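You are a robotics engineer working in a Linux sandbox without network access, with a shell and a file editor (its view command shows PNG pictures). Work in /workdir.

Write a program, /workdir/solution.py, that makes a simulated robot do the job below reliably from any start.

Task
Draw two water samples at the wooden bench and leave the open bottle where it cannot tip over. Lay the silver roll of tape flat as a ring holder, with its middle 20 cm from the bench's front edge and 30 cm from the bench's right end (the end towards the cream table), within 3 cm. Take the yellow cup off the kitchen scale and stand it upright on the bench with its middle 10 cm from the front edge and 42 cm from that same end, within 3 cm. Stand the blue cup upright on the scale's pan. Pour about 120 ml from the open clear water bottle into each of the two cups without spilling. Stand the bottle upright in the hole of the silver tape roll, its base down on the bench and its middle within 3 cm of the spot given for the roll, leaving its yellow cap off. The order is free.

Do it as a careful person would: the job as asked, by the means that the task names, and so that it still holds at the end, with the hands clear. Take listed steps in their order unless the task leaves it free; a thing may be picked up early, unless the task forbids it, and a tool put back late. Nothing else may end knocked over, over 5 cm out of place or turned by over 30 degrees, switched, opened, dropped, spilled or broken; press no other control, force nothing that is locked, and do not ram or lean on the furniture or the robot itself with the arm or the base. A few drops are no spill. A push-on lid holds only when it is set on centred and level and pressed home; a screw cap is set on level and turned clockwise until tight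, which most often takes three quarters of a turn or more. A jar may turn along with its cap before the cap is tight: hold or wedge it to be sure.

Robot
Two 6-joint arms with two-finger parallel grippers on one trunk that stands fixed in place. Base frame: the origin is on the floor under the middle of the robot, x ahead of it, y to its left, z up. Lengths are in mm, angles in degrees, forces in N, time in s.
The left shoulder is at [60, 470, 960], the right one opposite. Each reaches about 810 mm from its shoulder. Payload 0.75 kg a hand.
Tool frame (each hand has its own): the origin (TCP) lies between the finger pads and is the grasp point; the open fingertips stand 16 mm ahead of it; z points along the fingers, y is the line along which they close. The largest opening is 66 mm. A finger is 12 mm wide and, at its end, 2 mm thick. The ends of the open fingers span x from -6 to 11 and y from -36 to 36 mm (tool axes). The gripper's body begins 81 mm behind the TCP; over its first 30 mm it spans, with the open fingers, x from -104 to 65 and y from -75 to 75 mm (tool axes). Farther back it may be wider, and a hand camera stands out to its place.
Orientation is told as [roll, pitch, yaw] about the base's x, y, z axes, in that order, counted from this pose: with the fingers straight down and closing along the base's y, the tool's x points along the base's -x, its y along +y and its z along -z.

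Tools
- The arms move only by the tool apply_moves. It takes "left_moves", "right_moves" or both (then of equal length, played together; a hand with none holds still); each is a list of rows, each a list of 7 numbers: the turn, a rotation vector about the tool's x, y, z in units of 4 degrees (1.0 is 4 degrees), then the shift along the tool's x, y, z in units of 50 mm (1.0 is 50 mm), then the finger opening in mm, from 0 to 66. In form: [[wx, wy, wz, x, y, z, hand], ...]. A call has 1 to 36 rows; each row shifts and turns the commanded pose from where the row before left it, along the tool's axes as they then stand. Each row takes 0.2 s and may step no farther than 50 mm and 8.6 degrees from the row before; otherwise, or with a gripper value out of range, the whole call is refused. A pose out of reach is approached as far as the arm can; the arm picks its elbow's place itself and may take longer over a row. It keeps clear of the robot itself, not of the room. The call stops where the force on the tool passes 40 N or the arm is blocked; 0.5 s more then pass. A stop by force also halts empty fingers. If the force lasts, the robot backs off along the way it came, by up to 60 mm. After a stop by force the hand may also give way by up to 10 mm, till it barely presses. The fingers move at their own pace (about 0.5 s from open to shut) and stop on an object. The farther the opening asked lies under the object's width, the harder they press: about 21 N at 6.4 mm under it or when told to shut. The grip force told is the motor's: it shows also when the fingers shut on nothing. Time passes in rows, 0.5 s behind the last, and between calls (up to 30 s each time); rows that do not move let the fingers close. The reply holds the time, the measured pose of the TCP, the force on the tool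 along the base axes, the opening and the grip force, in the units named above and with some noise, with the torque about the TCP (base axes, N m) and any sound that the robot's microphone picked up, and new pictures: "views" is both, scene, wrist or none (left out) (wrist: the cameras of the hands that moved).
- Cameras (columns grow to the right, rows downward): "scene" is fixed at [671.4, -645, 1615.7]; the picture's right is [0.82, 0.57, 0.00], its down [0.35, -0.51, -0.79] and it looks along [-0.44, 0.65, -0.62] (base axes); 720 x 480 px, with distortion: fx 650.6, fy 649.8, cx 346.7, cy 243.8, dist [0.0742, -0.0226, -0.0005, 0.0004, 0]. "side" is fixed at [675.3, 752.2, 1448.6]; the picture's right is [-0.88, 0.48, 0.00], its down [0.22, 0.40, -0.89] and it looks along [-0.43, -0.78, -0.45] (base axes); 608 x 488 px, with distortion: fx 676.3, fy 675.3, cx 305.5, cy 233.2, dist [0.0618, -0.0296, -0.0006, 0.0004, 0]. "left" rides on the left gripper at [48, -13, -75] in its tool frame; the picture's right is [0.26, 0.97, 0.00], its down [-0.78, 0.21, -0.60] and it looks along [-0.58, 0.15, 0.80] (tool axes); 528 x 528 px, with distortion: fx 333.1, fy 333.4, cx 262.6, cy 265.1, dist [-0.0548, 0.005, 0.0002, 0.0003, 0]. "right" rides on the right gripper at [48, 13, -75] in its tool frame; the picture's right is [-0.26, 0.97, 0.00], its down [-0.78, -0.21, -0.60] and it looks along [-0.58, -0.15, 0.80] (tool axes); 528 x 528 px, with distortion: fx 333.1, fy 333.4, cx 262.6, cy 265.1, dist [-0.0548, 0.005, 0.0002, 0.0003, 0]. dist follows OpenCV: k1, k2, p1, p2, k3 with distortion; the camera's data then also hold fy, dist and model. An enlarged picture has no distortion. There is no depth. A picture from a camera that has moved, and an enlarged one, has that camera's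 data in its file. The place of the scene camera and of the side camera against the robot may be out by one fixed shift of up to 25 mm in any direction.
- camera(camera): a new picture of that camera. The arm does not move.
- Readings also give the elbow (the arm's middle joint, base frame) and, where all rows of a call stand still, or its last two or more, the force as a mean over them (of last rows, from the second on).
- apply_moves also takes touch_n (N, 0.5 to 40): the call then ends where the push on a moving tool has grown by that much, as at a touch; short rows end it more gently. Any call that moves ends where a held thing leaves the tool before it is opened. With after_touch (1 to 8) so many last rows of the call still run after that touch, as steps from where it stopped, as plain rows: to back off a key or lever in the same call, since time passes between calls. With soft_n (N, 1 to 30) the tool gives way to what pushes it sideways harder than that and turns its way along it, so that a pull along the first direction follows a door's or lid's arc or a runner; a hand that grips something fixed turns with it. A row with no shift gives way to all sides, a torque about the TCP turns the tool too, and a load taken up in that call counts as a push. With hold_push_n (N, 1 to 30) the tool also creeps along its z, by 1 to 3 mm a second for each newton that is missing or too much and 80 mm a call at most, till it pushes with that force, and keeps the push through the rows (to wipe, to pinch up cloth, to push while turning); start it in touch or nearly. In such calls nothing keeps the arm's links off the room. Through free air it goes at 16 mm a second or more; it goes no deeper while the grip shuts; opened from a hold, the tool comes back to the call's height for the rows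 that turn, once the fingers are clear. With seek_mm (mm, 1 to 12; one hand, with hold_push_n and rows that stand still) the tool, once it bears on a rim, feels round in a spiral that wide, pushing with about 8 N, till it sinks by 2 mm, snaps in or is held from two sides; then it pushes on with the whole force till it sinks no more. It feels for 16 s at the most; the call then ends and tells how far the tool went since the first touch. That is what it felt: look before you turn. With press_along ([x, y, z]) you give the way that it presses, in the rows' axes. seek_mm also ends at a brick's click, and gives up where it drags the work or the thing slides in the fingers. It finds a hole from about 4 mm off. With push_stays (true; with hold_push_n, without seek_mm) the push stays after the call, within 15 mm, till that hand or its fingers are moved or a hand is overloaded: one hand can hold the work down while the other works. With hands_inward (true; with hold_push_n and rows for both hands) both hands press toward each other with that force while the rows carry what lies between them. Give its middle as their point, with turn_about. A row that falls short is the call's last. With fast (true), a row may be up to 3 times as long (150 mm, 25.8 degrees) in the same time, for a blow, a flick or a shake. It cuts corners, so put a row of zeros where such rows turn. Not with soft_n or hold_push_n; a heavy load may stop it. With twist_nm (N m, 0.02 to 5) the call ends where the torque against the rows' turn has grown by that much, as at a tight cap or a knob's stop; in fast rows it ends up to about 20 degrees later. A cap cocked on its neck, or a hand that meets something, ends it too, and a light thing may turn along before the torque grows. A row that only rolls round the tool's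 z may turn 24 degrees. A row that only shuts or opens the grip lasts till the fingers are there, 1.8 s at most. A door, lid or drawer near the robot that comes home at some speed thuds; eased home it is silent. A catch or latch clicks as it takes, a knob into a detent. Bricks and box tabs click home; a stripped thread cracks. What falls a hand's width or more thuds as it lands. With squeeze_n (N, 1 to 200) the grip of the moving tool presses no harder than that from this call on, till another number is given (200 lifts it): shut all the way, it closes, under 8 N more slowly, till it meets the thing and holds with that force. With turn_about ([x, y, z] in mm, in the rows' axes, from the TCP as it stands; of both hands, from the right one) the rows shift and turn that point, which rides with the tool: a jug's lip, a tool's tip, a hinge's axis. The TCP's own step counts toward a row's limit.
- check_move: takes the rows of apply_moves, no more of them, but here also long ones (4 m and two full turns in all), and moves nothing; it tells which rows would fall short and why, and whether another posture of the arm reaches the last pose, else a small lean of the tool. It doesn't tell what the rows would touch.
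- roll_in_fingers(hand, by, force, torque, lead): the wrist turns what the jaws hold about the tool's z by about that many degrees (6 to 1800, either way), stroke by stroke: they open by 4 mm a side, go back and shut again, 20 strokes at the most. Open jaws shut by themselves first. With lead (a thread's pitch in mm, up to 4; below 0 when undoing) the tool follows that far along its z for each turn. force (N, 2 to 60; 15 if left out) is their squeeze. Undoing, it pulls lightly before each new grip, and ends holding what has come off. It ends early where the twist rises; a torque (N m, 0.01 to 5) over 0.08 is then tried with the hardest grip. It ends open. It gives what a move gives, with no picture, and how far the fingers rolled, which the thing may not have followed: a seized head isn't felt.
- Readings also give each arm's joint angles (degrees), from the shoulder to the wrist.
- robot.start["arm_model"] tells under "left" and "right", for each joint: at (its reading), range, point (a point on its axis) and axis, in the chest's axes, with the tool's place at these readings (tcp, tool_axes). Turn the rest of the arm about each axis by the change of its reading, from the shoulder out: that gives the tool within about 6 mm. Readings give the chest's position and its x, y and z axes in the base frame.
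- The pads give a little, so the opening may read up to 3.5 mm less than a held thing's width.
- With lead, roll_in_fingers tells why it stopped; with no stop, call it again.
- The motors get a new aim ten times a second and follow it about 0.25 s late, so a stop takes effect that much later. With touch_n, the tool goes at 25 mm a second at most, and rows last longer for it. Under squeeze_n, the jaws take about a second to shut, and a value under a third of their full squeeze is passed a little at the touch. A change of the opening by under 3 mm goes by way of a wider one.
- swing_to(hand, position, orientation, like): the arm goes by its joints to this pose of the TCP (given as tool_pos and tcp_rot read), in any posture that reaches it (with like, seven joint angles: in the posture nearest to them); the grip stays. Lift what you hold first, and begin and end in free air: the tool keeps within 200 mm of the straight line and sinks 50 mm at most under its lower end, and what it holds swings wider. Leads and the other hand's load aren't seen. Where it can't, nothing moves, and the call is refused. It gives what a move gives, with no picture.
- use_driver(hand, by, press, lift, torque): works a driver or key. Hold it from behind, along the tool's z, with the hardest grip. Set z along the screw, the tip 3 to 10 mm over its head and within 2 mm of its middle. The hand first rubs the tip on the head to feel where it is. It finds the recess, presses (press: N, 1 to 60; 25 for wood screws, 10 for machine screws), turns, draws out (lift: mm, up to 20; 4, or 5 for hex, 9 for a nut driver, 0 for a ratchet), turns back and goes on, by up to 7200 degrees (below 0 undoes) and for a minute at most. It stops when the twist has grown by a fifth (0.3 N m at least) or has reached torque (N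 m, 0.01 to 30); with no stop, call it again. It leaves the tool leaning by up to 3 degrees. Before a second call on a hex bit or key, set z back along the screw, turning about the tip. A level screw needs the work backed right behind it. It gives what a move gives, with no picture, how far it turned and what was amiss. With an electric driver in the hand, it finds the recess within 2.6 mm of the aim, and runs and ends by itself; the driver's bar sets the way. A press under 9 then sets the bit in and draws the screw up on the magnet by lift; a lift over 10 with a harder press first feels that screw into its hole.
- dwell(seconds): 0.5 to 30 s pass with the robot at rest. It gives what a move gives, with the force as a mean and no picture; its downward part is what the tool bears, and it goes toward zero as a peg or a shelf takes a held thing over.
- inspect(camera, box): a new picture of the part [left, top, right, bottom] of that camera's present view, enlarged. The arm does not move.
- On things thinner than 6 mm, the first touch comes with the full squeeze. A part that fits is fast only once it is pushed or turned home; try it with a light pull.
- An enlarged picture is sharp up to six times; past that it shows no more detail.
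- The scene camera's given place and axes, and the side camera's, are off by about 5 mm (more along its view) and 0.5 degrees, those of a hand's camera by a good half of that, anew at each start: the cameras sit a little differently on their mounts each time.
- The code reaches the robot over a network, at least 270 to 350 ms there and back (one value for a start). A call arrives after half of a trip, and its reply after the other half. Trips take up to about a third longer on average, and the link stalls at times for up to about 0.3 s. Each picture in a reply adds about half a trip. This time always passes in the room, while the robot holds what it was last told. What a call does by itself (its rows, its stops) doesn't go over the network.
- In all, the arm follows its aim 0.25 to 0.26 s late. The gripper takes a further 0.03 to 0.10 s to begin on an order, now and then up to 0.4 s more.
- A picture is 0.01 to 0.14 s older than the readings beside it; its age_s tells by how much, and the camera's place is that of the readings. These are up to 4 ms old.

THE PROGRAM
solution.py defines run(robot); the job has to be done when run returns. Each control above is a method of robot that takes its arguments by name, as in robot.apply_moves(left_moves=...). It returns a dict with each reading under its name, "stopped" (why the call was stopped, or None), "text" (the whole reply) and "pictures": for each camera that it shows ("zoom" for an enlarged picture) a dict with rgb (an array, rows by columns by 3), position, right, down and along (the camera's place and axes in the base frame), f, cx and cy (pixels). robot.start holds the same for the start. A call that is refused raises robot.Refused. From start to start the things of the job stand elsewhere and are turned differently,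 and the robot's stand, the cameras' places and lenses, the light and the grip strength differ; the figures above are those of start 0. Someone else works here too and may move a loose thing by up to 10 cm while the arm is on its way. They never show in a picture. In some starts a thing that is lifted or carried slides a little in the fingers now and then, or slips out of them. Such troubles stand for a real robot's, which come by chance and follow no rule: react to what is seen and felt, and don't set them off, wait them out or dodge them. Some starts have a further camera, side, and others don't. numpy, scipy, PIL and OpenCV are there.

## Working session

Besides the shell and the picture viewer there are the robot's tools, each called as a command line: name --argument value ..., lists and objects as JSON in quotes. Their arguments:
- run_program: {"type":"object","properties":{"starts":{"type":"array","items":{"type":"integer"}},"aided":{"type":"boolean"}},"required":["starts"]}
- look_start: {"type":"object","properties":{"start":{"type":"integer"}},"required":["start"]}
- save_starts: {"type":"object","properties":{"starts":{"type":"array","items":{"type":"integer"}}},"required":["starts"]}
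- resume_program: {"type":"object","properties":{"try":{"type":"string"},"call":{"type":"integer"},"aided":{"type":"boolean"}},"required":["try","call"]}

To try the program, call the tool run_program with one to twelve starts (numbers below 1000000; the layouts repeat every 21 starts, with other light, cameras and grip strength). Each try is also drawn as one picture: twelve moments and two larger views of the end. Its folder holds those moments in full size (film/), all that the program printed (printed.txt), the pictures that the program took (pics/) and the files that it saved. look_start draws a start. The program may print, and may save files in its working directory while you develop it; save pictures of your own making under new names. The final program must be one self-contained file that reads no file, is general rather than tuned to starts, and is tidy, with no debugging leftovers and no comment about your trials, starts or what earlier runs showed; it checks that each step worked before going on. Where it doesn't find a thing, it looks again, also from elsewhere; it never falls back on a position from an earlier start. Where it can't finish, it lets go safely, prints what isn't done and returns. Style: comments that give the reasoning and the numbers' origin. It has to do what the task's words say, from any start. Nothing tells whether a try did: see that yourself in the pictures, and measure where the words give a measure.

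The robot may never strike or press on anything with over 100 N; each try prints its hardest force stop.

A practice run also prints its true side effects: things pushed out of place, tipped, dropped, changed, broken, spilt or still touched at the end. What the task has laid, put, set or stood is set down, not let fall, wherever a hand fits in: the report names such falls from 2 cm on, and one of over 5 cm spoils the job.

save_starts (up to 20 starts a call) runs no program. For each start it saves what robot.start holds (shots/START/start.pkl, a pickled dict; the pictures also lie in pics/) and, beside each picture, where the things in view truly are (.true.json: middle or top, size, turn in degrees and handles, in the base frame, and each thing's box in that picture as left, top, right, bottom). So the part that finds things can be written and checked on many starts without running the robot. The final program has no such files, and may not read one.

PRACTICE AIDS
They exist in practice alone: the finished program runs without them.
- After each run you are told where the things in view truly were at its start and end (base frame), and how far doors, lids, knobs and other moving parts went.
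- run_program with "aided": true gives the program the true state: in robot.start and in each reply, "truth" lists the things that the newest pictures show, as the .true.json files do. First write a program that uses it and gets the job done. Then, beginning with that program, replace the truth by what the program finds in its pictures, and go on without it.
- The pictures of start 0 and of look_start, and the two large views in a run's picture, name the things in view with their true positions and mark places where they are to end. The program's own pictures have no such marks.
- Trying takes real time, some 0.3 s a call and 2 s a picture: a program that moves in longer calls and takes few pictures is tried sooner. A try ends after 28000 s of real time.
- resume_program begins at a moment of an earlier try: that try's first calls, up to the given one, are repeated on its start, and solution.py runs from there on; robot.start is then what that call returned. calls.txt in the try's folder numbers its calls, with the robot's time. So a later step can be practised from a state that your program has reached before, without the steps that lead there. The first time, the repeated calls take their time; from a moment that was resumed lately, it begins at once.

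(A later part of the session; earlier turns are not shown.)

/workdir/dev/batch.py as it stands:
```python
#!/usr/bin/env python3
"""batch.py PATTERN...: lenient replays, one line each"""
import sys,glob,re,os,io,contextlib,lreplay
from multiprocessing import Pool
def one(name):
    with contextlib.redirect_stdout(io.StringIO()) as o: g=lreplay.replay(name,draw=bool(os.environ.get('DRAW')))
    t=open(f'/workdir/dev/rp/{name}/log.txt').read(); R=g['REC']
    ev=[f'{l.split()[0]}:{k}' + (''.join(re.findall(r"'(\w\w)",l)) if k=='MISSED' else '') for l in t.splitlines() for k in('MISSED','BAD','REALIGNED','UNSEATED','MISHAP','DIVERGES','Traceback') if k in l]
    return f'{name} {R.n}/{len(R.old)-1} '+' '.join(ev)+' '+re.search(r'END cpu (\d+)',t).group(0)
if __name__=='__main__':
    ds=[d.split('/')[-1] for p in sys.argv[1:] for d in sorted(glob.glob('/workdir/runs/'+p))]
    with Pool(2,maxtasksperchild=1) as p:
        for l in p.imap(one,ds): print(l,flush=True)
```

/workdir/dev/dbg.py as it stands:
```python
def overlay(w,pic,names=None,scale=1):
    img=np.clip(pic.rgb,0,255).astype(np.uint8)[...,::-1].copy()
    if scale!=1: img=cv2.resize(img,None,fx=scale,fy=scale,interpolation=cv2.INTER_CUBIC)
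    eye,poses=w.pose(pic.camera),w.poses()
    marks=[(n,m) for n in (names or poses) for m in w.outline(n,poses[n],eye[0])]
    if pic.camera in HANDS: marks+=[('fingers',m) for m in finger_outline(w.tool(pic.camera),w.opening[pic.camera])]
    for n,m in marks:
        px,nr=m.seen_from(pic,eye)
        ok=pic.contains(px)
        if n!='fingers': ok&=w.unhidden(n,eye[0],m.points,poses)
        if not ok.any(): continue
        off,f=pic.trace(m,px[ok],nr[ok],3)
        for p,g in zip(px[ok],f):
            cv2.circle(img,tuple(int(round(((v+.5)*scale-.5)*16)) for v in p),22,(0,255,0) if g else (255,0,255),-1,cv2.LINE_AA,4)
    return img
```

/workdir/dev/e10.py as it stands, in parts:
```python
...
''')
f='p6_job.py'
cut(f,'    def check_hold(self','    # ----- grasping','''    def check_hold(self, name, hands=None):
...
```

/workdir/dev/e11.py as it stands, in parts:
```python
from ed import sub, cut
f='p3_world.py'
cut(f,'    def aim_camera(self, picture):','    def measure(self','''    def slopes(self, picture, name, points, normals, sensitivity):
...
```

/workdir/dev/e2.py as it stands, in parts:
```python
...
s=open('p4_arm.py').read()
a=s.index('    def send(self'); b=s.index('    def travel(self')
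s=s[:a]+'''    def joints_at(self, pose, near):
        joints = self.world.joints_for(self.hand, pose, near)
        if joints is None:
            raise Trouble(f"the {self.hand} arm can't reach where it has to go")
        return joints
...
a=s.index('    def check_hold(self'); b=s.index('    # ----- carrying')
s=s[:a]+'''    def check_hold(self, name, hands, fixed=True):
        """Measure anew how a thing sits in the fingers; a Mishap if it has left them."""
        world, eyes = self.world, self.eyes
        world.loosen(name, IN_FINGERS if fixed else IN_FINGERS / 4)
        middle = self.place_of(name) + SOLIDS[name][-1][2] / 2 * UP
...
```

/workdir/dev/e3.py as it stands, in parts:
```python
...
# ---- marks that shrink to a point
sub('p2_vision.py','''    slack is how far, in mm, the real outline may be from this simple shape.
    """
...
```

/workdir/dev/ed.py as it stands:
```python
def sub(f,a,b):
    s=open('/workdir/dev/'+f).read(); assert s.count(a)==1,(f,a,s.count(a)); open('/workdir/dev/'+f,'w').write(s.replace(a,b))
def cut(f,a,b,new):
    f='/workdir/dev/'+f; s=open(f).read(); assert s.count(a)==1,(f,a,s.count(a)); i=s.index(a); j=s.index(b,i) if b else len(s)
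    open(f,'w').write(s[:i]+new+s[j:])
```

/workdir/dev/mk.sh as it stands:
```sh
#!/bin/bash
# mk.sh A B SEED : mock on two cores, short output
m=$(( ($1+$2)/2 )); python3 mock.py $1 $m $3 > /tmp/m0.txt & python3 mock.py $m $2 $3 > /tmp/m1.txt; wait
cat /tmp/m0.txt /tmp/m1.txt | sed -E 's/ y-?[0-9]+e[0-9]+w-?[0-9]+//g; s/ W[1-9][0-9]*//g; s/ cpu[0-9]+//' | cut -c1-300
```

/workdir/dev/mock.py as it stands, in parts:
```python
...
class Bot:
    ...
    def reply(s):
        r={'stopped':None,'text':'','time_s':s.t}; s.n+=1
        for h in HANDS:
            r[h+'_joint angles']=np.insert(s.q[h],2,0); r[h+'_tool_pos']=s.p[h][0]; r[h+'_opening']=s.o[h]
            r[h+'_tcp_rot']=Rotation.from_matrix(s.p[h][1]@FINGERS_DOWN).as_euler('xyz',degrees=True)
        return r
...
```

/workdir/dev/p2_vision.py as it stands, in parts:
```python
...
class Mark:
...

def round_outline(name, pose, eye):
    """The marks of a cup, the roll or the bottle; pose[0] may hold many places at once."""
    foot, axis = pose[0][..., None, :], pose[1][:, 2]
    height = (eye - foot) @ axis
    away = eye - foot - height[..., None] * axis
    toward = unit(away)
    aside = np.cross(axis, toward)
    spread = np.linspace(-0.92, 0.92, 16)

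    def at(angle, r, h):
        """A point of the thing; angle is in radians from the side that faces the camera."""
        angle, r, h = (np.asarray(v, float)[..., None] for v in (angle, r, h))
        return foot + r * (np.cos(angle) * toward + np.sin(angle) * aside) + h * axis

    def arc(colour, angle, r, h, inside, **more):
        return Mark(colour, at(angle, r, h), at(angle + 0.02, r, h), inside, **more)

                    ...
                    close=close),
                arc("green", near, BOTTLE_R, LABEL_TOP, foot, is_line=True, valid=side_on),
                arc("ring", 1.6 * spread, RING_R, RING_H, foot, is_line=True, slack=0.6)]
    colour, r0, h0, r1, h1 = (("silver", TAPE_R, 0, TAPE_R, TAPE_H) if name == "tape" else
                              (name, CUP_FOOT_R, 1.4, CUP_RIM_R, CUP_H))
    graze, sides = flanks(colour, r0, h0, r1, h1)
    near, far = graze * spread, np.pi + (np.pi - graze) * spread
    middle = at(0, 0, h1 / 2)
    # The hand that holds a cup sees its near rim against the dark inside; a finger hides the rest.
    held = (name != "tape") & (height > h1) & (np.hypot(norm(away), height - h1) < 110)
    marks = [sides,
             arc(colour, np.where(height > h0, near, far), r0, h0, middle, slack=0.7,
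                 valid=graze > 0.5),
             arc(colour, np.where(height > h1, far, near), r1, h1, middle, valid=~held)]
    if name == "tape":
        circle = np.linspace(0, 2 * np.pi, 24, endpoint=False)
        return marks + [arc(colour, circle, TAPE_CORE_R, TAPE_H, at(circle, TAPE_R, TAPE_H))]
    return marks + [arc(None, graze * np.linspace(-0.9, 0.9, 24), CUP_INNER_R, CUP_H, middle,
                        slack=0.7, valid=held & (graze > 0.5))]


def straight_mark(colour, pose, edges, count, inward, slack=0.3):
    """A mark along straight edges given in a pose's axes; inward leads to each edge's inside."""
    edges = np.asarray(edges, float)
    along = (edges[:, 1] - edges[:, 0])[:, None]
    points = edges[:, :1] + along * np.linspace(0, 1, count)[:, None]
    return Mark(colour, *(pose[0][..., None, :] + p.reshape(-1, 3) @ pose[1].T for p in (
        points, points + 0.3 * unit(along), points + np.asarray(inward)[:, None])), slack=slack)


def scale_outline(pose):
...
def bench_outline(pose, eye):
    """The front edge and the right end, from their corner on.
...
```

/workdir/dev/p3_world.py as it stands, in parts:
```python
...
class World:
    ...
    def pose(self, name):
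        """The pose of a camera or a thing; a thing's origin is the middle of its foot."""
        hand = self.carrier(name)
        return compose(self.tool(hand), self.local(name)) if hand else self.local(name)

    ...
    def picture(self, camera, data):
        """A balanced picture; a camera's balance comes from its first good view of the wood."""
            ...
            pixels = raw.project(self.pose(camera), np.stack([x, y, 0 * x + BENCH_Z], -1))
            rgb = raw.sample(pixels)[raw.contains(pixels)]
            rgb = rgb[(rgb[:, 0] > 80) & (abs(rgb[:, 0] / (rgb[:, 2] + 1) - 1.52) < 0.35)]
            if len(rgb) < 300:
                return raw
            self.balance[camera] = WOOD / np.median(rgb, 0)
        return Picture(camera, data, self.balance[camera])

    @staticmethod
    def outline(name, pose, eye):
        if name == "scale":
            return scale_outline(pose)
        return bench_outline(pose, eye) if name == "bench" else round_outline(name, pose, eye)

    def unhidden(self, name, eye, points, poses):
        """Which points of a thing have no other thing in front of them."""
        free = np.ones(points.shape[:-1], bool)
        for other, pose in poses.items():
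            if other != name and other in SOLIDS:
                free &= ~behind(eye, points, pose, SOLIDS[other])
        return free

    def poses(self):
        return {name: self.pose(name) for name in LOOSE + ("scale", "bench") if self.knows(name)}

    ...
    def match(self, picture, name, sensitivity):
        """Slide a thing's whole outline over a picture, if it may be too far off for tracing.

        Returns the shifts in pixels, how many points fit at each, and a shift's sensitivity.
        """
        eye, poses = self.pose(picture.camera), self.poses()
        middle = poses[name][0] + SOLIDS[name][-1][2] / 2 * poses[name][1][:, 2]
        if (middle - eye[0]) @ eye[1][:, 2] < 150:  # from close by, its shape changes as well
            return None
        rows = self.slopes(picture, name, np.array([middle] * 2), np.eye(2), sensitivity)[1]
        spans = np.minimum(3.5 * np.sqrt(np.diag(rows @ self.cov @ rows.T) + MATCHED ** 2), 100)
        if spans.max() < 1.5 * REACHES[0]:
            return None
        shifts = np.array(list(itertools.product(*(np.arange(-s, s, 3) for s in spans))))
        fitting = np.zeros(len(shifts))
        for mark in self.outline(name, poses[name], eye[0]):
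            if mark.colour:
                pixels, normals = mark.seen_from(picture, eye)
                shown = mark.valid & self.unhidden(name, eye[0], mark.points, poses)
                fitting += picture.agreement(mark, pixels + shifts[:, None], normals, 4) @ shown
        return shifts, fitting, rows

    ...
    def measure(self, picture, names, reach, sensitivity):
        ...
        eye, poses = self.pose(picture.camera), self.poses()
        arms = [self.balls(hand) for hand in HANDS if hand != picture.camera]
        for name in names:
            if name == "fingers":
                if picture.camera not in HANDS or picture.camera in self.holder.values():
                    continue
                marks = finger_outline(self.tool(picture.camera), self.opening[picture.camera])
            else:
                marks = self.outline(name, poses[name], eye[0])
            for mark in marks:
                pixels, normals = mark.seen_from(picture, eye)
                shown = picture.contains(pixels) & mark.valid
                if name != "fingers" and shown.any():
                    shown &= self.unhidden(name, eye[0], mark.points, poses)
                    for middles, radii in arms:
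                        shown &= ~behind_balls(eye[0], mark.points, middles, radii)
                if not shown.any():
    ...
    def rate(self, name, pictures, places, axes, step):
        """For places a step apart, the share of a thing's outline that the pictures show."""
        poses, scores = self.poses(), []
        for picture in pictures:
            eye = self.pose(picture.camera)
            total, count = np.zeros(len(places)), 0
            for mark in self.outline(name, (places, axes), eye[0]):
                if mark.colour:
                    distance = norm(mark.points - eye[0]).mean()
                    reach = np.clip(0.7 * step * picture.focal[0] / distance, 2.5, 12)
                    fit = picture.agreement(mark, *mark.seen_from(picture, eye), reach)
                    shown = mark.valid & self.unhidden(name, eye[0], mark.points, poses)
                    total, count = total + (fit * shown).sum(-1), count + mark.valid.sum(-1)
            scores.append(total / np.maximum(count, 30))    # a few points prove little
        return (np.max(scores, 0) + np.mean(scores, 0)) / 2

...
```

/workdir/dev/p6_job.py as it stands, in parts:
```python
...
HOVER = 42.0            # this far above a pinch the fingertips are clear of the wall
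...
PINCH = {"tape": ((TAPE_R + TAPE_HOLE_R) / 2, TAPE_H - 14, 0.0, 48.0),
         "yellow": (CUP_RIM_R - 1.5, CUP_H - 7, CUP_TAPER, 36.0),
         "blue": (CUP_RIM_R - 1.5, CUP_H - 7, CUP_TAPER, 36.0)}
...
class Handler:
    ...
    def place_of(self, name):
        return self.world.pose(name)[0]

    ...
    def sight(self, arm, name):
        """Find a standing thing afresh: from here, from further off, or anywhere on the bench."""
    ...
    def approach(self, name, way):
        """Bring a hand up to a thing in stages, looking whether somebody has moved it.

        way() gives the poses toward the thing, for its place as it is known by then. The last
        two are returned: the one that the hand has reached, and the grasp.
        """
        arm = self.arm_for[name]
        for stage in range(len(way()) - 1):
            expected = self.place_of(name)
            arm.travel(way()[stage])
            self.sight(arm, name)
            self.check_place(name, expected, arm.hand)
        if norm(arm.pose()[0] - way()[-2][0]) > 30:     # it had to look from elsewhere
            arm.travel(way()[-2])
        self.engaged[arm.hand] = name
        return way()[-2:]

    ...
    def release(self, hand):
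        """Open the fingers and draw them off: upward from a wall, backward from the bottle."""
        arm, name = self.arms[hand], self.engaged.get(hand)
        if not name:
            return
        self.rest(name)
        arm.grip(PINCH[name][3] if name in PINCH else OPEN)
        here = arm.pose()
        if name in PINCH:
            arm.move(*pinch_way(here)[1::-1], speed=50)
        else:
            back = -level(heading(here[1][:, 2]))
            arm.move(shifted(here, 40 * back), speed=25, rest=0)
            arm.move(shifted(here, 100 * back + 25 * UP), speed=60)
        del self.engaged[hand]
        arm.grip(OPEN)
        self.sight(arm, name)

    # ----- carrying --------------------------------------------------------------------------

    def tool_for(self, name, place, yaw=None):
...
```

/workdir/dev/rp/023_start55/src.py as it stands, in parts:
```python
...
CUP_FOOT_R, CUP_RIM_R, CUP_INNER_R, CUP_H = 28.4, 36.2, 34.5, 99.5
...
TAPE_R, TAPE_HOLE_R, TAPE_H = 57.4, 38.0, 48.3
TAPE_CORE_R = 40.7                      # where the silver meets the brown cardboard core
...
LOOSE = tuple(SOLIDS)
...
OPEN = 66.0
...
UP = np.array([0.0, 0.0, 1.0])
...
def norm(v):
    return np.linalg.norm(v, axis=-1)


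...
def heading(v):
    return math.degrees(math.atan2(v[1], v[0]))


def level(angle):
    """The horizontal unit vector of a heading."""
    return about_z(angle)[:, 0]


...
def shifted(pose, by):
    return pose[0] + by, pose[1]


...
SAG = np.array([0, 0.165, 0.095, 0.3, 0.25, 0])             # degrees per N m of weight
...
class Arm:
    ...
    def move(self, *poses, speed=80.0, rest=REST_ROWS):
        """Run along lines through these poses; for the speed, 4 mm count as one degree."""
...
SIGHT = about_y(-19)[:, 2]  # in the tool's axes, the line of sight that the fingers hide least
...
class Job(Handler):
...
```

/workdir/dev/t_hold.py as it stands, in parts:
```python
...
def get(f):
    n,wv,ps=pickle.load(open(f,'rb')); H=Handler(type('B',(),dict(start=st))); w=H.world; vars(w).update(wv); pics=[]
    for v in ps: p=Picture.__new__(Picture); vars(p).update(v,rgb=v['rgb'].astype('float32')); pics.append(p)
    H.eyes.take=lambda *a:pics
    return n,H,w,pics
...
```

View /workdir/dev/m.png

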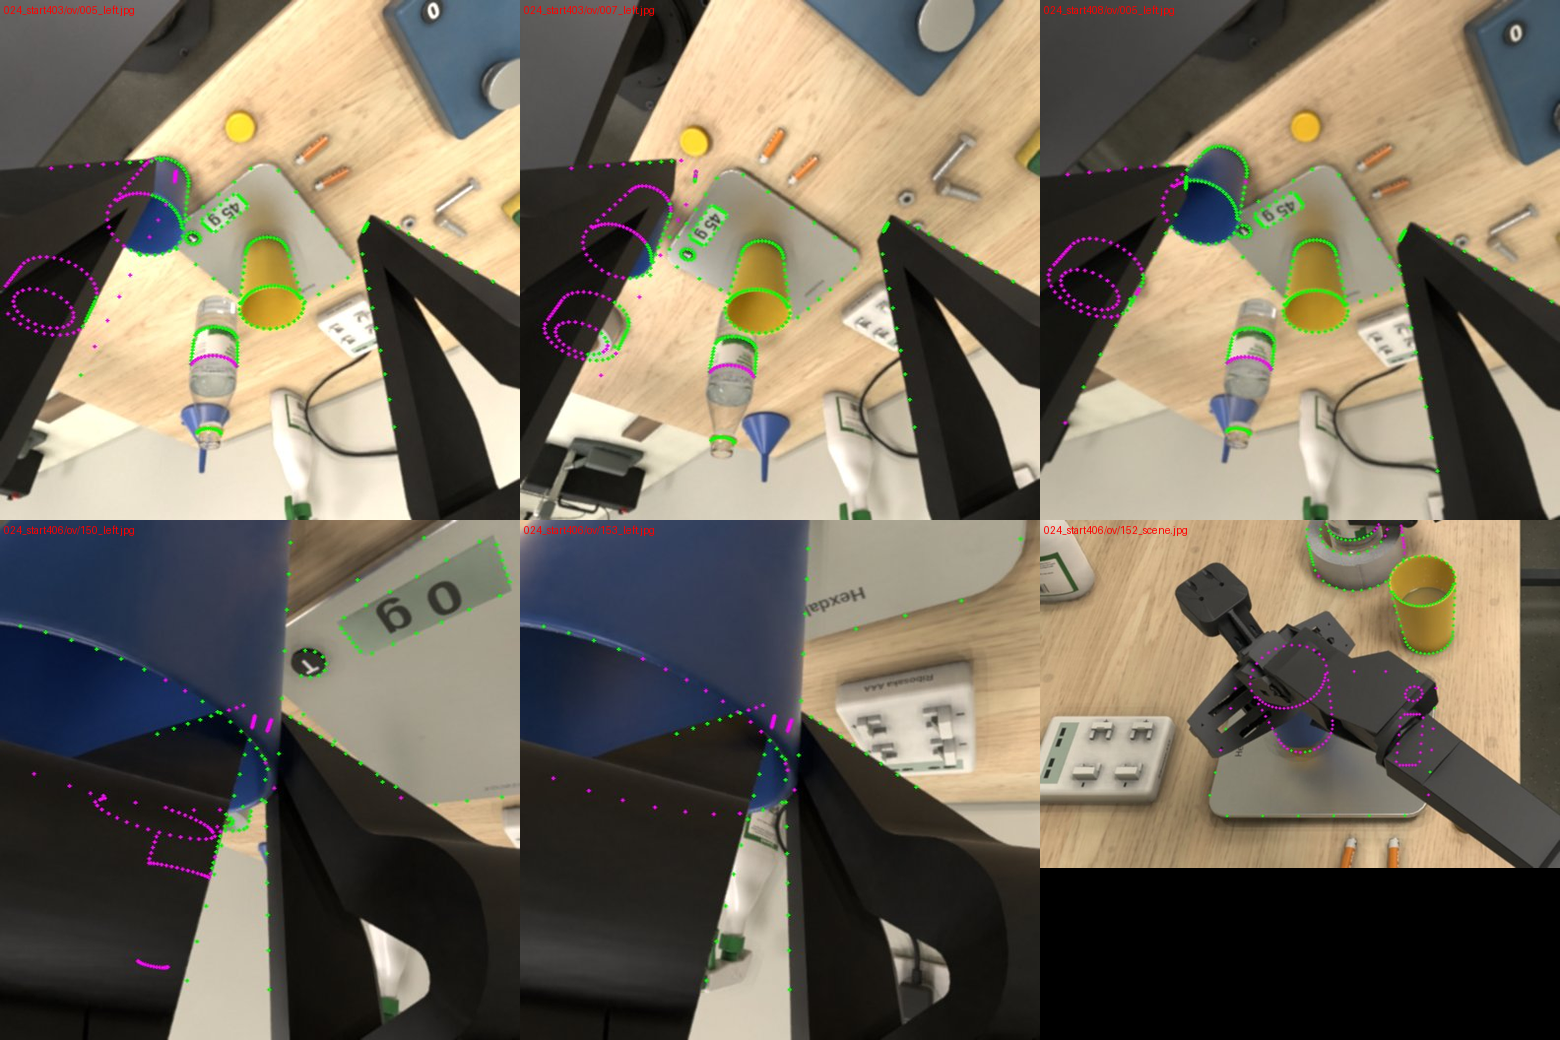

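```bash
cd /workdir/dev; awk '$1>=134 && $1<=150' rp/024_start406/log.txt | cut -c1-150; echo; awk '$1>=138 && $1<=147' ../runs/024_start406/log.txt | cut -c1-150; echo; for s in 403 404 405 407 408; do echo $s $(grep -E "search (blue|yellow)" ../runs/024_start$s/log.txt | awk '{print $5}' | tr '\n' ' '); echo $s $(grep -E "search (blue|yellow)" rp/024_start$s/log.txt | awk '{print $5}' | tr '\n' ' '); done
```

```text
135   311s   grip left 66.0 65.9 [ 361.7  -72.9 1077.9]
137   311s   check left [left] ta21/27,ye21/22,bo34/40,be8/9  
137   311s   fit [left,scene] seen tape,blue,bottle,scale  
137   311s   search yellow 0.47 [407.4 -80.  900. ]
137   311s   fit [left,scene] seen yellow yellow=[407.8 -78.7 900. ] 
137   311s >> put blue [scale,[18.00,0.00]]
137   311s >> release left
137   311s >> straddle blue [520.   70.8 918. ]
137   311s   plan_pinch -> [1,58,-57.43]
140   318s   check left [left] ta26/30,ye28/30,bl16/16,bo43/49,sc42/42,be10/10  
140   318s   fit [left,scene] seen tape,yellow,bottle,scale  
140   318s   search blue 0.25 [337.7  35.4 900. ]
140   318s   fit [left,scene] seen blue blue=[337.8  35.9 900. ] 
143   324s   check left [left] ta22/24,ye25/27,bl9/10,bo34/39,sc33/33,be6/6  
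143   324s   fit [left,scene] seen tape,yellow,bottle,scale  
143   324s   search blue 0.11 [380.4  -6.7 900. ]
150   339s   check left [left] ta12/24,bl2/10,bo3/3,sc43/43,be0/2  
150   339s   fit [left,scene] seen tape,bottle,scale  
150   339s   search blue 0.09 [312.9 -14.2 900. ]

138   318s   move left [ 358.   74. 1077.]y-65d58 err[-1.6 -1.8 -1. ] 0.9deg q[52  6 85  6 56 -9] F17
140   318s   check left [left] ta26/30,ye28/30,bl15/16,bo42/49,sc42/42,be10/10  
140   318s   fit [left,scene] seen tape,yellow,bottle,scale  
140   318s   search blue 0.25 [337.3  35.8 900. ]
140   318s   fit [left,scene] seen blue blue=[337.4  36.2 900. ] 
141   324s   move left [ 369.   51. 1034.]y-65d58 err[-0.4  0.1 -0.8] 0.2deg q[52 12 85  7 51 -9] F8
143   324s   check left [left] ta22/24,ye26/27,bl22/23,bo34/39,sc33/33,be6/6  
143   324s   fit [left,scene] seen tape,yellow,bottle,scale  
143   324s   search blue 0.21 [337.4  36.2 900. ]
143   324s   fit [left,scene] seen blue blue=[337.4  36.6 900. ] 
144   330s   grip left 36.0 -> 35.9
145   333s   move left [369.  51. 992.]y-65d58 err[-0.8  3.4 -1.9] 0.8deg q[ 52  13  92   8  43 -11] F7
146   335s   move left [369.  51. 992.]y-65d58 err[-0.3  0.5  0.2] 0.1deg q[ 52  13  92   8  43 -11] F16
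147   337s   grip left 0 -> 4.6
147   337s   best_yaw -> -40.93

403 0.67 0.55 0.52 0.50 0.49 0.49 0.45 0.42 0.60 0.64
403 0.67 0.55 0.53 0.52 0.49 0.49 0.46 0.42 0.64 0.65
404 0.62 0.48 0.54 0.31 0.28 0.50 0.34 0.29 0.31 0.50
404 0.62 0.48 0.54 0.31 0.28 0.50 0.34 0.29 0.31 0.50
405 0.66 0.49 0.60 0.41 0.34 0.55 0.36 0.33 0.39 0.60
405 0.66 0.49 0.59 0.42 0.35 0.56 0.36 0.33 0.39 0.61
407 0.62 0.51 0.53 0.42 0.37 0.61 0.47 0.38 0.42 0.51
407 0.62 0.51 0.53 0.42 0.37 0.61 0.47 0.38 0.40 0.51
408 0.61 0.50 0.54 0.36 0.34 0.52 0.44 0.32 0.46 0.39 0.41 0.59
408 0.61 0.50 0.54 0.36 0.28 0.53 0.44 0.32 0.46 0.33 0.42 0.59
```

```bash
cd /workdir/dev; export OMP_NUM_THREADS=1 OPENBLAS_NUM_THREADS=1; cat > /tmp/e.py <<'EOF'
import sys; sys.path.insert(0,'/workdir/dev')
from ed import sub, cut
cut('p2_vision.py','''    # The hand that holds a cup sees its near rim''','def straight_mark','''    marks = [sides,
             arc(colour, np.where(height > h0, near, far), r0, h0, middle, slack=0.7,
                 valid=graze > 0.5),
             arc(colour, np.where(height > h1, far, near), r1, h1, middle,
                 valid=not pinched or name == "tape")]  # a finger hides a cup's far rim
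    if name == "tape":
        circle = np.linspace(0, 2 * np.pi, 24, endpoint=False)
        marks.append(arc(colour, circle, TAPE_CORE_R, TAPE_H, at(circle, TAPE_R, TAPE_H)))
    else:   # from close by, little shows of a cup but the near rim against its dark inside
        marks.append(arc(None, graze * np.linspace(-0.9, 0.9, 24), CUP_INNER_R, CUP_H, middle,
                         slack=0.7, valid=(graze > 0.5) & (height > h1)
                         & (np.hypot(norm(away), height - h1) < 110)))
    return marks


''')
sub('p2_vision.py','''def round_outline(name, pose, eye):
    """The marks of a cup, the roll or the bottle; pose[0] may hold many places at once."""''','''def round_outline(name, pose, eye, pinched):
    """The marks of a cup, the roll or the bottle; pose[0] may hold many places at once.

    pinched tells that the eye is on the hand that holds the thing.
    """''')
cut('p3_world.py','''    @staticmethod
    def outline''','    def unhidden','''    def outline(self, name, pose, camera):
        eye = self.pose(camera)[0]
        if name in LOOSE:
            return round_outline(name, pose, eye, self.holder.get(name) == camera)
        return scale_outline(pose) if name == "scale" else bench_outline(pose, eye)

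''')
sub('p3_world.py','''        for mark in self.outline(name, poses[name], eye[0]):
            if mark.colour:''','''        for mark in self.outline(name, poses[name], picture.camera):
            if mark.colour:''')
sub('p3_world.py','marks = self.outline(name, poses[name], eye[0])','marks = self.outline(name, poses[name], picture.camera)')
sub('p3_world.py','self.outline(name, (places, axes), eye[0])','self.outline(name, (places, axes), picture.camera)')
sub('dbg.py','w.outline(n,poses[n],eye[0])','w.outline(n,poses[n],pic.camera)')
EOF
python3 /tmp/e.py; QUIET=1 python3 t_hold.py; python3 batch.py "024_start406" "024_start410"; grep -E " F3[0-9]" ../runs/02[034]_*/log.txt | sed 's/.*runs.//' | cut -c1-150
```

```text
[[1276. 1361.]
 [1230. 1274.]]
024_start406 236/236 25:UNSEATED 28:UNSEATED END cpu 97
024_start410 247/247 26:UNSEATED 132:MISSEDbo END cpu 102
020_start55/log.txt:112   265s   move right [ 443. -185. 1008.]y36d5 err[-39.3  -0.6   1.8] 5.7deg q[ 38  -1 135   1 -43   0] F36
020_start55/log.txt:117   280s   move left [ 380.  -55. 1088.]y-60d55 err[-1.8  0.2 -5.3] 0.7deg q[59 33 43  0 68 -2] F31
020_start55/log.txt:131   306s   move right [ 457. -188. 1013.]y37d-4 err[-36.7   2.    5.9] 6.3deg q[ 35   6 135  -2 -58   6] F32
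020_start55/log.txt:132   312s   move right [ 457. -188. 1008.]y37d-4 err[-41.2   0.6   4.9] 6.3deg q[ 35   6 136  -2 -59   5] F37
020_start55/log.txt:133   317s   move right [ 457. -192. 1008.]y37d-10 err[-37.2   0.3   5.9] 5.3deg q[ 35  10 136  -1 -69   5] F37
020_start55/log.txt:147   351s   move right [ 434. -200. 1025.]y37d-15 err[-37.2   0.8   9. ] 6.3deg q[ 35  12 137   0 -74   0] F38
020_start55/log.txt:170   402s   move left [374. -52. 988.]y-69d66 err[-0.8  0.4 -1.8] 0.6deg q[58 40 47  5 69 -6] F31
020_start55/log.txt:171   403s   move left [375. -52. 988.]y-70d65 err[-0.6  0.  -1.9] 0.1deg q[58 39 48  5 69 -6] F30
020_start56/log.txt:129   287s   move left [ 377.  -63. 1010.]y-60d62 err[-1.7  0.4 -2.4] 0.2deg q[60 38 47 -2 67 -1] F32
020_start56/log.txt:130   289s   move left [377. -63. 997.]y-60d62 err[ 1.4 -0.3  2.4] 0.3deg q[60 38 51 -2 64 -1] F34
020_start56/log.txt:131   291s   move left [377. -63. 992.]y-60d62 err[-1.1 -0.3 -2. ] 0.2deg q[60 37 51 -2 63 -1] F32
020_start56/log.txt:132   292s   move left [377. -63. 992.]y-59d62 err[-1.2  0.  -2. ] 0.2deg q[60 37 52 -2 62 -1] F32
020_start56/log.txt:207   440s   move left [ 241. -110. 1064.]y-20d40 err[-1.5 -0.3 -1.8] 0.7deg q[ 87  39  43 -49  77  72] F32
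020_start57/log.txt: 44   117s   move right [ 522. -190.  954.]y39d85 err[-1.2  0.3 -2.4] 0.3deg q[30 36 56  2 84 12] F30
020_start58/log.txt: 30    91s   move right [ 524. -191.  953.]y84d87 err[-0.9  1.5 -3.9] 0.3deg q[30 39 51  4 89  1] F31
020_start58/log.txt: 31    92s   move right [ 524. -191.  953.]y84d87 err[-0.2 -0.4  0.3] 0.2deg q[29 39 52  4 88  1] F33
020_start58/log.txt: 35   103s   move right [ 525. -195. 1026.]y82d87 err[-0.6 -1.4 -8.5] 1.1deg q[ 29  42  30   3 106   1] F34
020_start58/log.txt:165   362s   move left [ 541.  147. 1015.]y-50d70 err[-2.5  0.3 -4.7] 0.7deg q[32 34 51  7 76 -4] F30
020_start59/log.txt:128   303s   move left [ 424.  -59. 1007.]y-55d58 err[-2.   1.  -3.1] 0.3deg q[56 39 47 -1 60  6] F36
020_start59/log.txt:131   308s   move left [ 424.  -59. 1006.]y-55d58 err[-3.3  0.1 -2.9] 0.3deg q[56 40 45 -1 61  6] F34
020_start59/log.txt:132   310s   move left [ 424.  -59. 1006.]y-55d58 err[-0.1 -0.5  0.5] 0.3deg q[57 40 46 -2 60  6] F37
020_start59/log.txt:133   312s   move left [424. -59. 993.]y-55d58 err[-1.   0.2 -1.3] 0.2deg q[56 39 49 -1 58  6] F32
020_start59/log.txt:134   314s   move left [424. -59. 988.]y-55d58 err[-1.9  0.2 -3.5] 0.5deg q[56 39 51 -1 56  6] F33
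020_start59/log.txt:135   316s   move left [424. -59. 988.]y-55d58 err[-2.1 -0.2 -3.3] 0.3deg q[56 39 51 -1 56  6] F32
020_start59/log.txt:137   321s   move left [ 408.  -36. 1076.]y-55d57 err[-3.   0.3 -2.2] 0.6deg q[57 33 44 -1 68  6] F32
020_start62/log.txt: 22    73s   move right [ 520. -183.  951.]y39d88 err[-2.8 -0.2 -3.2] 0.5deg q[32 39 52 -2 87  5] F30
020_start62/log.txt: 30    91s   move right [ 519. -183. 1027.]y61d88 err[-0.4  0.5 -7. ] 0.7deg q[ 32  44  27  -1 106   5] F31
020_start66/log.txt:114   260s   move right [ 440. -211.  995.]y34d4 err[-11.5   0.   -0.3] 1.9deg q[ 36   5 139   1 -53   4] F30
020_start66/log.txt:135   336s   move right [ 449. -204. 1039.]y36d-19 err[-33.2  -5.    9.5] 5.3deg q[ 33  14 138  -3 -82  -2] F35
020_start66/log.txt:202   562s   move right [ 468. -240.  976.]y64d88 err[ -1.8  -7.  -15.2] 3.0deg q[ 27  31  72  -4  70 -39] F30
020_start66/log.txt:245   749s   move right [ 461. -229.  976.]y52d88 err[ -2.5 -14.4 -28.8] 3.9deg q[ 37  30  73  -9  76 -26] F36
020_start66/log.txt:248   774s   move right [ 463. -224.  976.]y52d88 err[  1.9 -20.2 -31.1] 3.9deg q[ 37  32  71  -9  78 -26] F37
020_start66/log.txt:258   813s   move right [ 463. -223.  976.]y52d88 err[ -2.3  -4.5 -26.6] 3.3deg q[ 39  31  73 -13  77 -24] F37
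020_start73/log.txt: 29    93s   move right [ 518. -190. 1027.]y14d88 err[-0.6  0.  -7.6] 0.6deg q[ 31  41  33  -1 103   3] F33
023_start55/log.txt:141   312s   move left [ 381.  -64. 1016.]y-63d58 err[-1.8  0.4 -2.6] 0.8deg q[58 34 54  2 61 -6] F30
023_start55/log.txt:144   317s   move left [ 380.  -62. 1019.]y-63d57 err[1.1 0.2 2.4] 0.3deg q[58 33 56  2 59 -6] F30
024_start400/log.txt:139   313s   move left [424.  -5. 991.]y-58d66 err[-1.8  2.1 -0.8] 0.6deg q[53 34 55  0 65  6] F30
024_start401/log.txt:158   347s   move left [ 498.   36. 1028.]y-54d58 err[0.7 0.6 1.7] 0.3deg q[41 32 55 10 64 -7] F32
024_start401/log.txt:160   352s   move left [ 498.   36. 1010.]y-54d58 err[-1.5 -1.6 -2.1] 0.6deg q[41 32 59 11 60 -8] F30
024_start401/log.txt:163   359s   move left [ 481.   58. 1097.]y-55d57 err[-1.2 -1.5 -3.6] 0.3deg q[40 26 51 10 73 -7] F31
024_start403/log.txt:134   311s   move left [384. -60. 995.]y-68d58 err[1.  2.7 1.1] 0.4deg q[56 33 58 10 58 -7] F31
024_start404/log.txt:133   304s   move left [ 421.   -3. 1008.]y-47d71 err[-0.7  0.4 -0.5] 0.3deg q[52 38 44  0 81 21] F30
024_start404/log.txt:134   306s   move left [421.  -4. 995.]y-47d71 err[-0.6  0.5 -0.4] 0.2deg q[52 38 46  0 79 21] F34
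024_start404/log.txt:135   308s   move left [421.  -3. 990.]y-47d71 err[-0.5  0.5 -3. ] 0.2deg q[52 38 48  0 77 21] F31
024_start405/log.txt:131   298s   move left [ 431.  -56. 1009.]y-58d59 err[-1.2  0.7  1.4] 0.3deg q[54 41 42  6 65  7] F38
024_start406/log.txt: 29    88s   move right [ 532. -239.  951.]y-37d87 err[-0.6 -1.  -1.9] 0.5deg q[26 35 59  0 86 -5] F32
024_start406/log.txt: 34   100s   move right [ 530. -238. 1025.]y-31d87 err[ 0.4 -0.1 -5.3] 0.8deg q[ 26  35  44   0 100  -5] F32
024_start406/log.txt:127   293s   move left [ 381.  -98. 1008.]y-53d53 err[-0.2 -0.4  0. ] 0.4deg q[64 38 50 -9 54  5] F32
024_start409/log.txt: 26    86s   move right [ 520. -185.  950.]y-19d88 err[-1.5 -1.6 -4.5] 0.7deg q[32 40 49 -2 88 -4] F31
024_start409/log.txt: 30    93s   move right [ 520. -185.  937.]y11d88 err[ 0.4  0.3 -2.2] 0.1deg q[32 39 54 -1 84 -4] F32
024_start409/log.txt: 34   104s   move right [ 520. -186. 1029.]y21d87 err[-0.1  0.2 -7.6] 0.6deg q[ 32  42  30   0 104  -4] F33
024_start409/log.txt:127   304s   move left [ 420.   -8. 1007.]y-58d66 err[-3.1  0.8 -1.1] 0.6deg q[53 35 50  1 68  6] F31
024_start409/log.txt:130   310s   move left [ 420.   -8. 1007.]y-59d67 err[ 0.3  0.1 -1.3] 1.0deg q[53 34 53  1 67  6] F30
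```

```bash
cd /workdir/dev; export OMP_NUM_THREADS=1 OPENBLAS_NUM_THREADS=1; cat mock.py
```

```text
#!/usr/bin/env python3
import warnings; warnings.simplefilter("ignore")
"""mock.py FIRST LAST [SEED]: the job's planning on a perfect kinematic robot; SEED moves a thing by up to 100 mm first"""
import sys,pickle,json,time,build,traceback
exec(build.source()); exec('def truth'+open('t_init.py').read().split('def truth')[1].split("if __name__")[0])
np.set_printoptions(precision=0,suppress=True,linewidth=200)
SAG[:]=0;FRICTION[:]=0;DRAG[:]=0
class Bot:
    class Refused(Exception): pass
    def __init__(s,st):
        s.start=st; s.lk={h:Linkage(st,h) for h in HANDS}; s.p={h:read_pose(st,h) for h in HANDS}; s.q={h:np.array(st[h+'_joint angles'])[Linkage.JOINTS] for h in HANDS}; s.o={h:66 for h in HANDS}; s.t=0; s.n=0; s.worst={}
    def reply(s):
        r={'stopped':None,'text':'','time_s':s.t}; s.n+=1
        for h in HANDS:
            r[h+'_joint angles']=np.insert(s.q[h],2,0); r[h+'_tool_pos']=s.p[h][0]; r[h+'_opening']=s.o[h]
            r[h+'_tcp_rot']=Rotation.from_matrix(s.p[h][1]@FINGERS_DOWN).as_euler('xyz',degrees=True)
        return r
    def apply_moves(s,**k):
        (h,rows),=[(n[:-6],v) for n,v in k.items() if n.endswith('_moves')]; assert 1<=len(rows)<=36; way=[]
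        for row in rows:
            assert norm(np.array(row[:3]))*4<=8.6 and norm(np.array(row[3:6]))<=1
            p,R=s.p[h]; s.p[h]=p+R@np.array(row[3:6])*50,R@turn(np.array(row[:3])*4); s.q[h]=s.lk[h].inverse(s.p[h],s.q[h][3]); s.t+=.2; way.append(s.p[h])
            s.o[h]=max(row[6],{'bottle':59.5,'tape':19}.get(J.engaged.get(h),3))
        eng=J.engaged.get(h); c=J.arms[h].clearance(way[::2]+way[-1:],touching=[eng]+(['tape'] if eng=='bottle' and norm((J.place_of('bottle')-J.place_of('tape'))[:2])<5 else []),opening=s.o[h])
        if eng in J.world.holder and min(w[0][2] for w in way)-J.arms[h].pose()[0][2]+J.place_of(eng)[2]-J.world.on_support(J.place_of(eng))[2]<12: c=99
        if c<5: s.worst[STEP]=min(s.worst.get(STEP,99),round(c))
        return s.reply()
    def swing_to(s,hand,position,orientation,like):
        s.p[hand]=np.array(position),Rotation.from_euler('xyz',orientation,degrees=True).as_matrix()@FINGERS_DOWN; s.q[hand]=s.lk[hand].inverse(s.p[hand],like[4]); s.t+=4; OUT.append('S'+hand[0]); return s.reply()
    def dwell(s,seconds): s.t+=seconds; return s.reply()
import types
Eyes.take=lambda s,c,*a,**k:[types.SimpleNamespace(camera=x) for x in c]
Eyes.study=lambda s,*a,**k:list(s.world.poses())
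World.fit=lambda s,*a,**k:(list(s.poses()),[])
World.let_slide=lambda *a:True
World.picture=lambda s,c,d:None
def seek(j,*a):
    for n in WANTED:
        if not j.world.knows(n): j.world.put(n,(T[n].astype(float),np.eye(3)),np.zeros(6))
Job.seek=seek; Eyes.learn_mount=lambda *a:None
World.realign=lambda *a,**k:True
def weigh(j):
    j.most=max(getattr(j,'most',77.5),lean(j.world.pose('bottle')[1])); return int(45+20*(j.most-77.5))
Job.weigh=weigh
def tag(cls,name,after=None):
    f=getattr(cls,name)
    def g(s,*a,**k):
        global STEP
        if not after: STEP=name+(':'+a[0] if a else ''); OUT.append('|'+(a[0] if name=='put' else name))
        r=f(s,*a,**k)
        if after: after(s,r,*a)
        return r
    setattr(cls,name,g)
for n in('put','pour','holster','withdraw'): tag(Job,n)
tag(Job,'plan_pinch',lambda j,r,n,g:OUT.append(f'{r[0]},{r[1]},{r[2]:.0f}'))
tag(Job,'carry',lambda j,r,n,*a:OUT.append('y{:.0f}e{:.0f}w{:.0f}'.format(heading(j.arm_for[n].pose()[1][:,1])-90,*j.world.joints[HAND_FOR[n]][[2,4]])))
tag(Arm,'swing',lambda a,r,p:OUT.append('S'+a.hand[0]))
tag(Job,'watch',lambda j,r,*a:OUT.append(f'W{len(j.lookouts)}'))
_print=print; print=lambda *a:OUT.append(a[0]) if 'holds' not in a[0] and 'Done' not in a[0] else None
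for s in range(int(sys.argv[1]),int(sys.argv[2])):
    st=pickle.load(open(f'/workdir/shots/{s%21}/start.pkl','rb')); T=truth(s); OUT=[]; STEP=''; t0=time.time(); moved=''
    if len(sys.argv)>3:
        rng=np.random.default_rng(int(sys.argv[3])*1000+s)
        while True:
            n=rng.choice(['tape','bottle','blue']); p=T[n]+rng.uniform(50,100)*level(rng.uniform(0,360))
            if all(norm((p-T[o])[:2])>widest(n)+widest(o)+8 for o in LOOSE if o!=n) and p[0]>T['bench'][0]+widest(n) and (abs(p-T['scale'])[:2]>np.add(SCALE_HALF,widest(n))).any(): break
        T[n]=p; moved=f'{n}{(p-T["bench"])[:2]}'
    bot=Bot(st); J=Job(bot)
    try: J.work()
    except Trouble as e: OUT.append('TROUBLE '+str(e)+' '+'>'.join(f.name for f in traceback.extract_tb(e.__traceback__) if f.name!='g')+str(J.world.joints))
    except Exception: OUT.append(traceback.format_exc()[-500:])
    _print(s,T['bench'][:2],moved,' '.join(OUT),bot.worst,f'{bot.t:.0f}s {bot.n}c cpu{time.time()-t0:.0f}',flush=True)
```

```bash
cd /workdir/dev; export OMP_NUM_THREADS=1 OPENBLAS_NUM_THREADS=1; cat > /tmp/e.py <<'EOF'
import sys; sys.path.insert(0,'/workdir/dev')
from ed import sub, cut
cut('p6_job.py','''        here = arm.pose()
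        if name in PINCH:''','''        self.sight(arm, name)

    # ----- carrying''','''        here = arm.pose()
        if name in PINCH:
            clear = shifted(here, (self.place_of(name) - here[0]) * UP
                            + (PINCH[name][1] + HOVER) * UP)
            away = -50 * here[1] @ SIGHT
        else:
            back = -level(heading(here[1][:, 2]))
            clear, away = shifted(here, 40 * back), 60 * back + 25 * UP
        arm.move(clear, speed=30, rest=0)
        del self.engaged[hand]
        arm.opening = OPEN
        arm.move(shifted(clear, away), speed=50)
''')
sub('mock.py','''        for row in rows:
''','''        stop=RNG.random()<STOP
        if stop: rows=rows[:RNG.integers(1,len(rows)+1)]; OUT.append('!'+h[0]+'.'+'.'.join(f.name[:7] for f in traceback.extract_stack() if f.name not in('g','<module>','work','<lambda>','apply_moves','order','send','follow','bring','put','pour','holster','grasp','move'))[:30])
        for row in rows:
''')
sub('mock.py','''        return s.reply()
    def swing_to''','''        return dict(s.reply(),stopped='force' if stop else None)
    def swing_to''')
sub('mock.py','''    bot=Bot(st); J=Job(bot)''','''    RNG=np.random.default_rng(s); bot=Bot(st); J=Job(bot)''')
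sub('mock.py','SAG[:]=0;','import os; STOP=float(os.environ.get("STOP",0)); SAG[:]=0;')
sub('mock.py',"'Done' not in a[0]","'Done' not in a[0] and 'force' not in a[0]")
EOF
python3 /tmp/e.py; grep -n "def release" -A24 p6_job.py; STOP=0.05 ./mk.sh 0 20 > /dev/null; cat /tmp/m0.txt /tmp/m1.txt | sed -E 's/ y-?[0-9]+e[0-9]+w-?[0-9]+//g; s/ W[1-9][0-9]*//g; s/ cpu[0-9]+//; s/ S[rl]//g; s/ -?1,[0-9]+,-?[0-9]+//g' | cut -c1-420
```

```text
206:    def release(self, hand):
207-        """Open the fingers and draw them off: upward from a wall, backward from the bottle."""
208-        arm, name = self.arms[hand], self.engaged.get(hand)
209-        if not name:
210-            return
211-        self.rest(name)
212-        arm.grip(PINCH[name][3] if name in PINCH else OPEN)
213-        here = arm.pose()
214-        if name in PINCH:
215-            clear = shifted(here, (self.place_of(name) - here[0]) * UP
216-                            + (PINCH[name][1] + HOVER) * UP)
217-            away = -50 * here[1] @ SIGHT
218-        else:
219-            back = -level(heading(here[1][:, 2]))
220-            clear, away = shifted(here, 40 * back), 60 * back + 25 * UP
221-        arm.move(clear, speed=30, rest=0)
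222-        del self.engaged[hand]
223-        arm.opening = OPEN
224-        arm.move(shifted(clear, away), speed=50)
225-        self.sight(arm, name)
226-
227-    # ----- carrying --------------------------------------------------------------------------
228-
229-    def tool_for(self, name, place, yaw=None):
230-        """The tool's pose that has the held thing upright at a place.
0 [ 298. -450.]  !l.survey.swing.sweep |tape !r.straddl !r.recover.release |tape !r.straddl |tape |pour |holster |yellow |blue |pour !r.roll |pour |holster !r. |holster !l.watch.travel |holster !r.carry.lift |holster |withdraw {} 271s 127c
1 [ 298. -450.]  |tape !r.straddl.grip |tape |pour !r.carry.lift |pour |holster |yellow !l.lower |yellow |blue !l.carry.lift |blue |pour !r.roll |pour TROUBLE there is no room to pour into the blue cup <module>>work><lambda>>pour>plan_pour{'left': array([ 40.,  25.,  47.,   0., 103.,  -2.]), 'right': array([ 49.,  35.,  73.,  58., -25., -54.])} {} 208s 95c
2 [ 248. -550.]  |tape |pour |holster |yellow !l.grip |yellow !l.release |blue |pour !l.watch.travel |pour !r.carry |pour !l.watch.travel |pour !r.roll |pour !r.carry |pour |holster W0 |withdraw {} 273s 121c
3 [ 248. -500.]  |tape |pour !r.reach_r.approac.travel.swing.s |pour !r.reach_r |pour |holster |yellow |blue |pour |holster |withdraw {} 231s 101c
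4 [ 248. -500.]  |tape |pour |holster |yellow !l.carry |yellow |blue |pour |holster |withdraw {} 225s 95c
5 [ 298. -450.]  |tape !r.straddl.approac.travel |tape |pour !r.grip !r.recover.release |pour !r.roll |pour |holster |yellow |blue !l.release |pour |holster |withdraw !r.withdra.travel.swing.sweep |withdraw {} 260s 117c
6 [ 298. -500.]  |tape !r.carry.lift |tape !r.lower |tape |pour |holster |yellow !l.straddl.approac.travel |yellow |blue |pour |holster |withdraw {} 233s 101c
7 [ 298. -500.]  |tape !r.straddl.approac.travel |tape |pour !r.reach_r.approac.travel |pour !r.reach_r.approac.travel |pour !l.watch.travel |pour !r.roll |pour |holster |yellow |blue |pour !r.roll |pour TROUBLE there is no room to pour into the blue cup <module>>work><lambda>>pour>plan_pour{'left': array([44., 11., 73.,  1., 76., -2.]), 'right': array([ 44.,  28.,  85.,  39., -24., -35.])} {} 207s 91c
8 [ 248. -450.]  |tape |pour !r.reach_r.approac.travel |pour |holster |yellow |blue |pour |holster |withdraw {} 237s 100c
9 [ 248. -500.]  |tape !r.straddl.approac.travel |tape !r.straddl.grip |tape |pour |holster |yellow !l.grip |yellow !l.grip |yellow |blue !l.carry.lift |blue |pour !r.roll |pour |holster |withdraw {} 275s 124c
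10 [ 298. -450.]  |tape |pour |holster |yellow |blue |pour |holster |withdraw !r.withdra.travel.swing.sweep {} 230s 95c
11 [ 298. -500.]  !r.survey.swing.sweep |tape |pour !r.roll |pour TROUBLE there is no room to pour into the yellow cup <module>>work><lambda>>pour>plan_pour{'left': array([45., 10., 74.,  1., 75., -2.]), 'right': array([ 46.,  28.,  89.,  40., -28., -35.])} {} 103s 43c
12 [ 248. -450.]  |tape !r.straddl |tape |pour !l.watch.travel |pour |holster |yellow |blue |pour |holster |withdraw {} 239s 105c
13 [ 248. -500.]  |tape !r.straddl.approac.travel |tape |pour !r.reach_r.approac.travel |pour |holster |yellow !l.release.grip |blue !l.release |pour |holster |withdraw {} 226s 97c
14 [ 248. -500.]  |tape |pour !r.reach_r !r.recover.release |pour |holster !r.lower |holster |yellow !l.release |blue |pour !r.roll |pour !r.roll |pour |holster |withdraw !r.withdra.release |withdraw {} 282s 122c
15 [ 298. -450.]  !r.survey.swing.sweep |tape !r.carry |tape |pour !r.roll |pour !r.roll |pour |holster |yellow |blue !l.lower |blue |pour |holster |withdraw !r.withdra.release.grip |withdraw {} 271s 116c
16 [ 298. -450.]  !r.survey.swing.sweep |tape !r.straddl.approac.travel |tape |pour |holster !r.lower |holster |yellow |blue |pour |holster |withdraw {} 238s 103c
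17 [ 298. -500.]  |tape !r.straddl.grip |tape !r.straddl.approac.travel |tape !r.straddl.grip |tape |pour !l.watch.travel |pour !r.roll |pour TROUBLE there is no room to pour into the yellow cup <module>>work><lambda>>pour>plan_pour{'left': array([45., 10., 74.,  1., 75., -2.]), 'right': array([ 45.,  29.,  87.,  34., -25., -30.])} {} 118s 57c
18 [ 248. -450.]  |tape !r.lower |tape !r.release |pour !r.roll |pour TROUBLE there is no room to pour into the yellow cup <module>>work><lambda>>pour>plan_pour{'left': array([45., 15., 63.,  0., 97., -2.]), 'right': array([ 58.,  28.,  87.,  62., -39., -53.])} {} 106s 44c
19 [ 248. -450.]  |tape |pour !r.reach_r.approac.travel.swing.s |pour |holster !r.lower |holster |yellow !l.lower |yellow !l.lower |yellow |blue |pour !r. |pour !r.roll |pour |holster |withdraw {} 275s 121c
```

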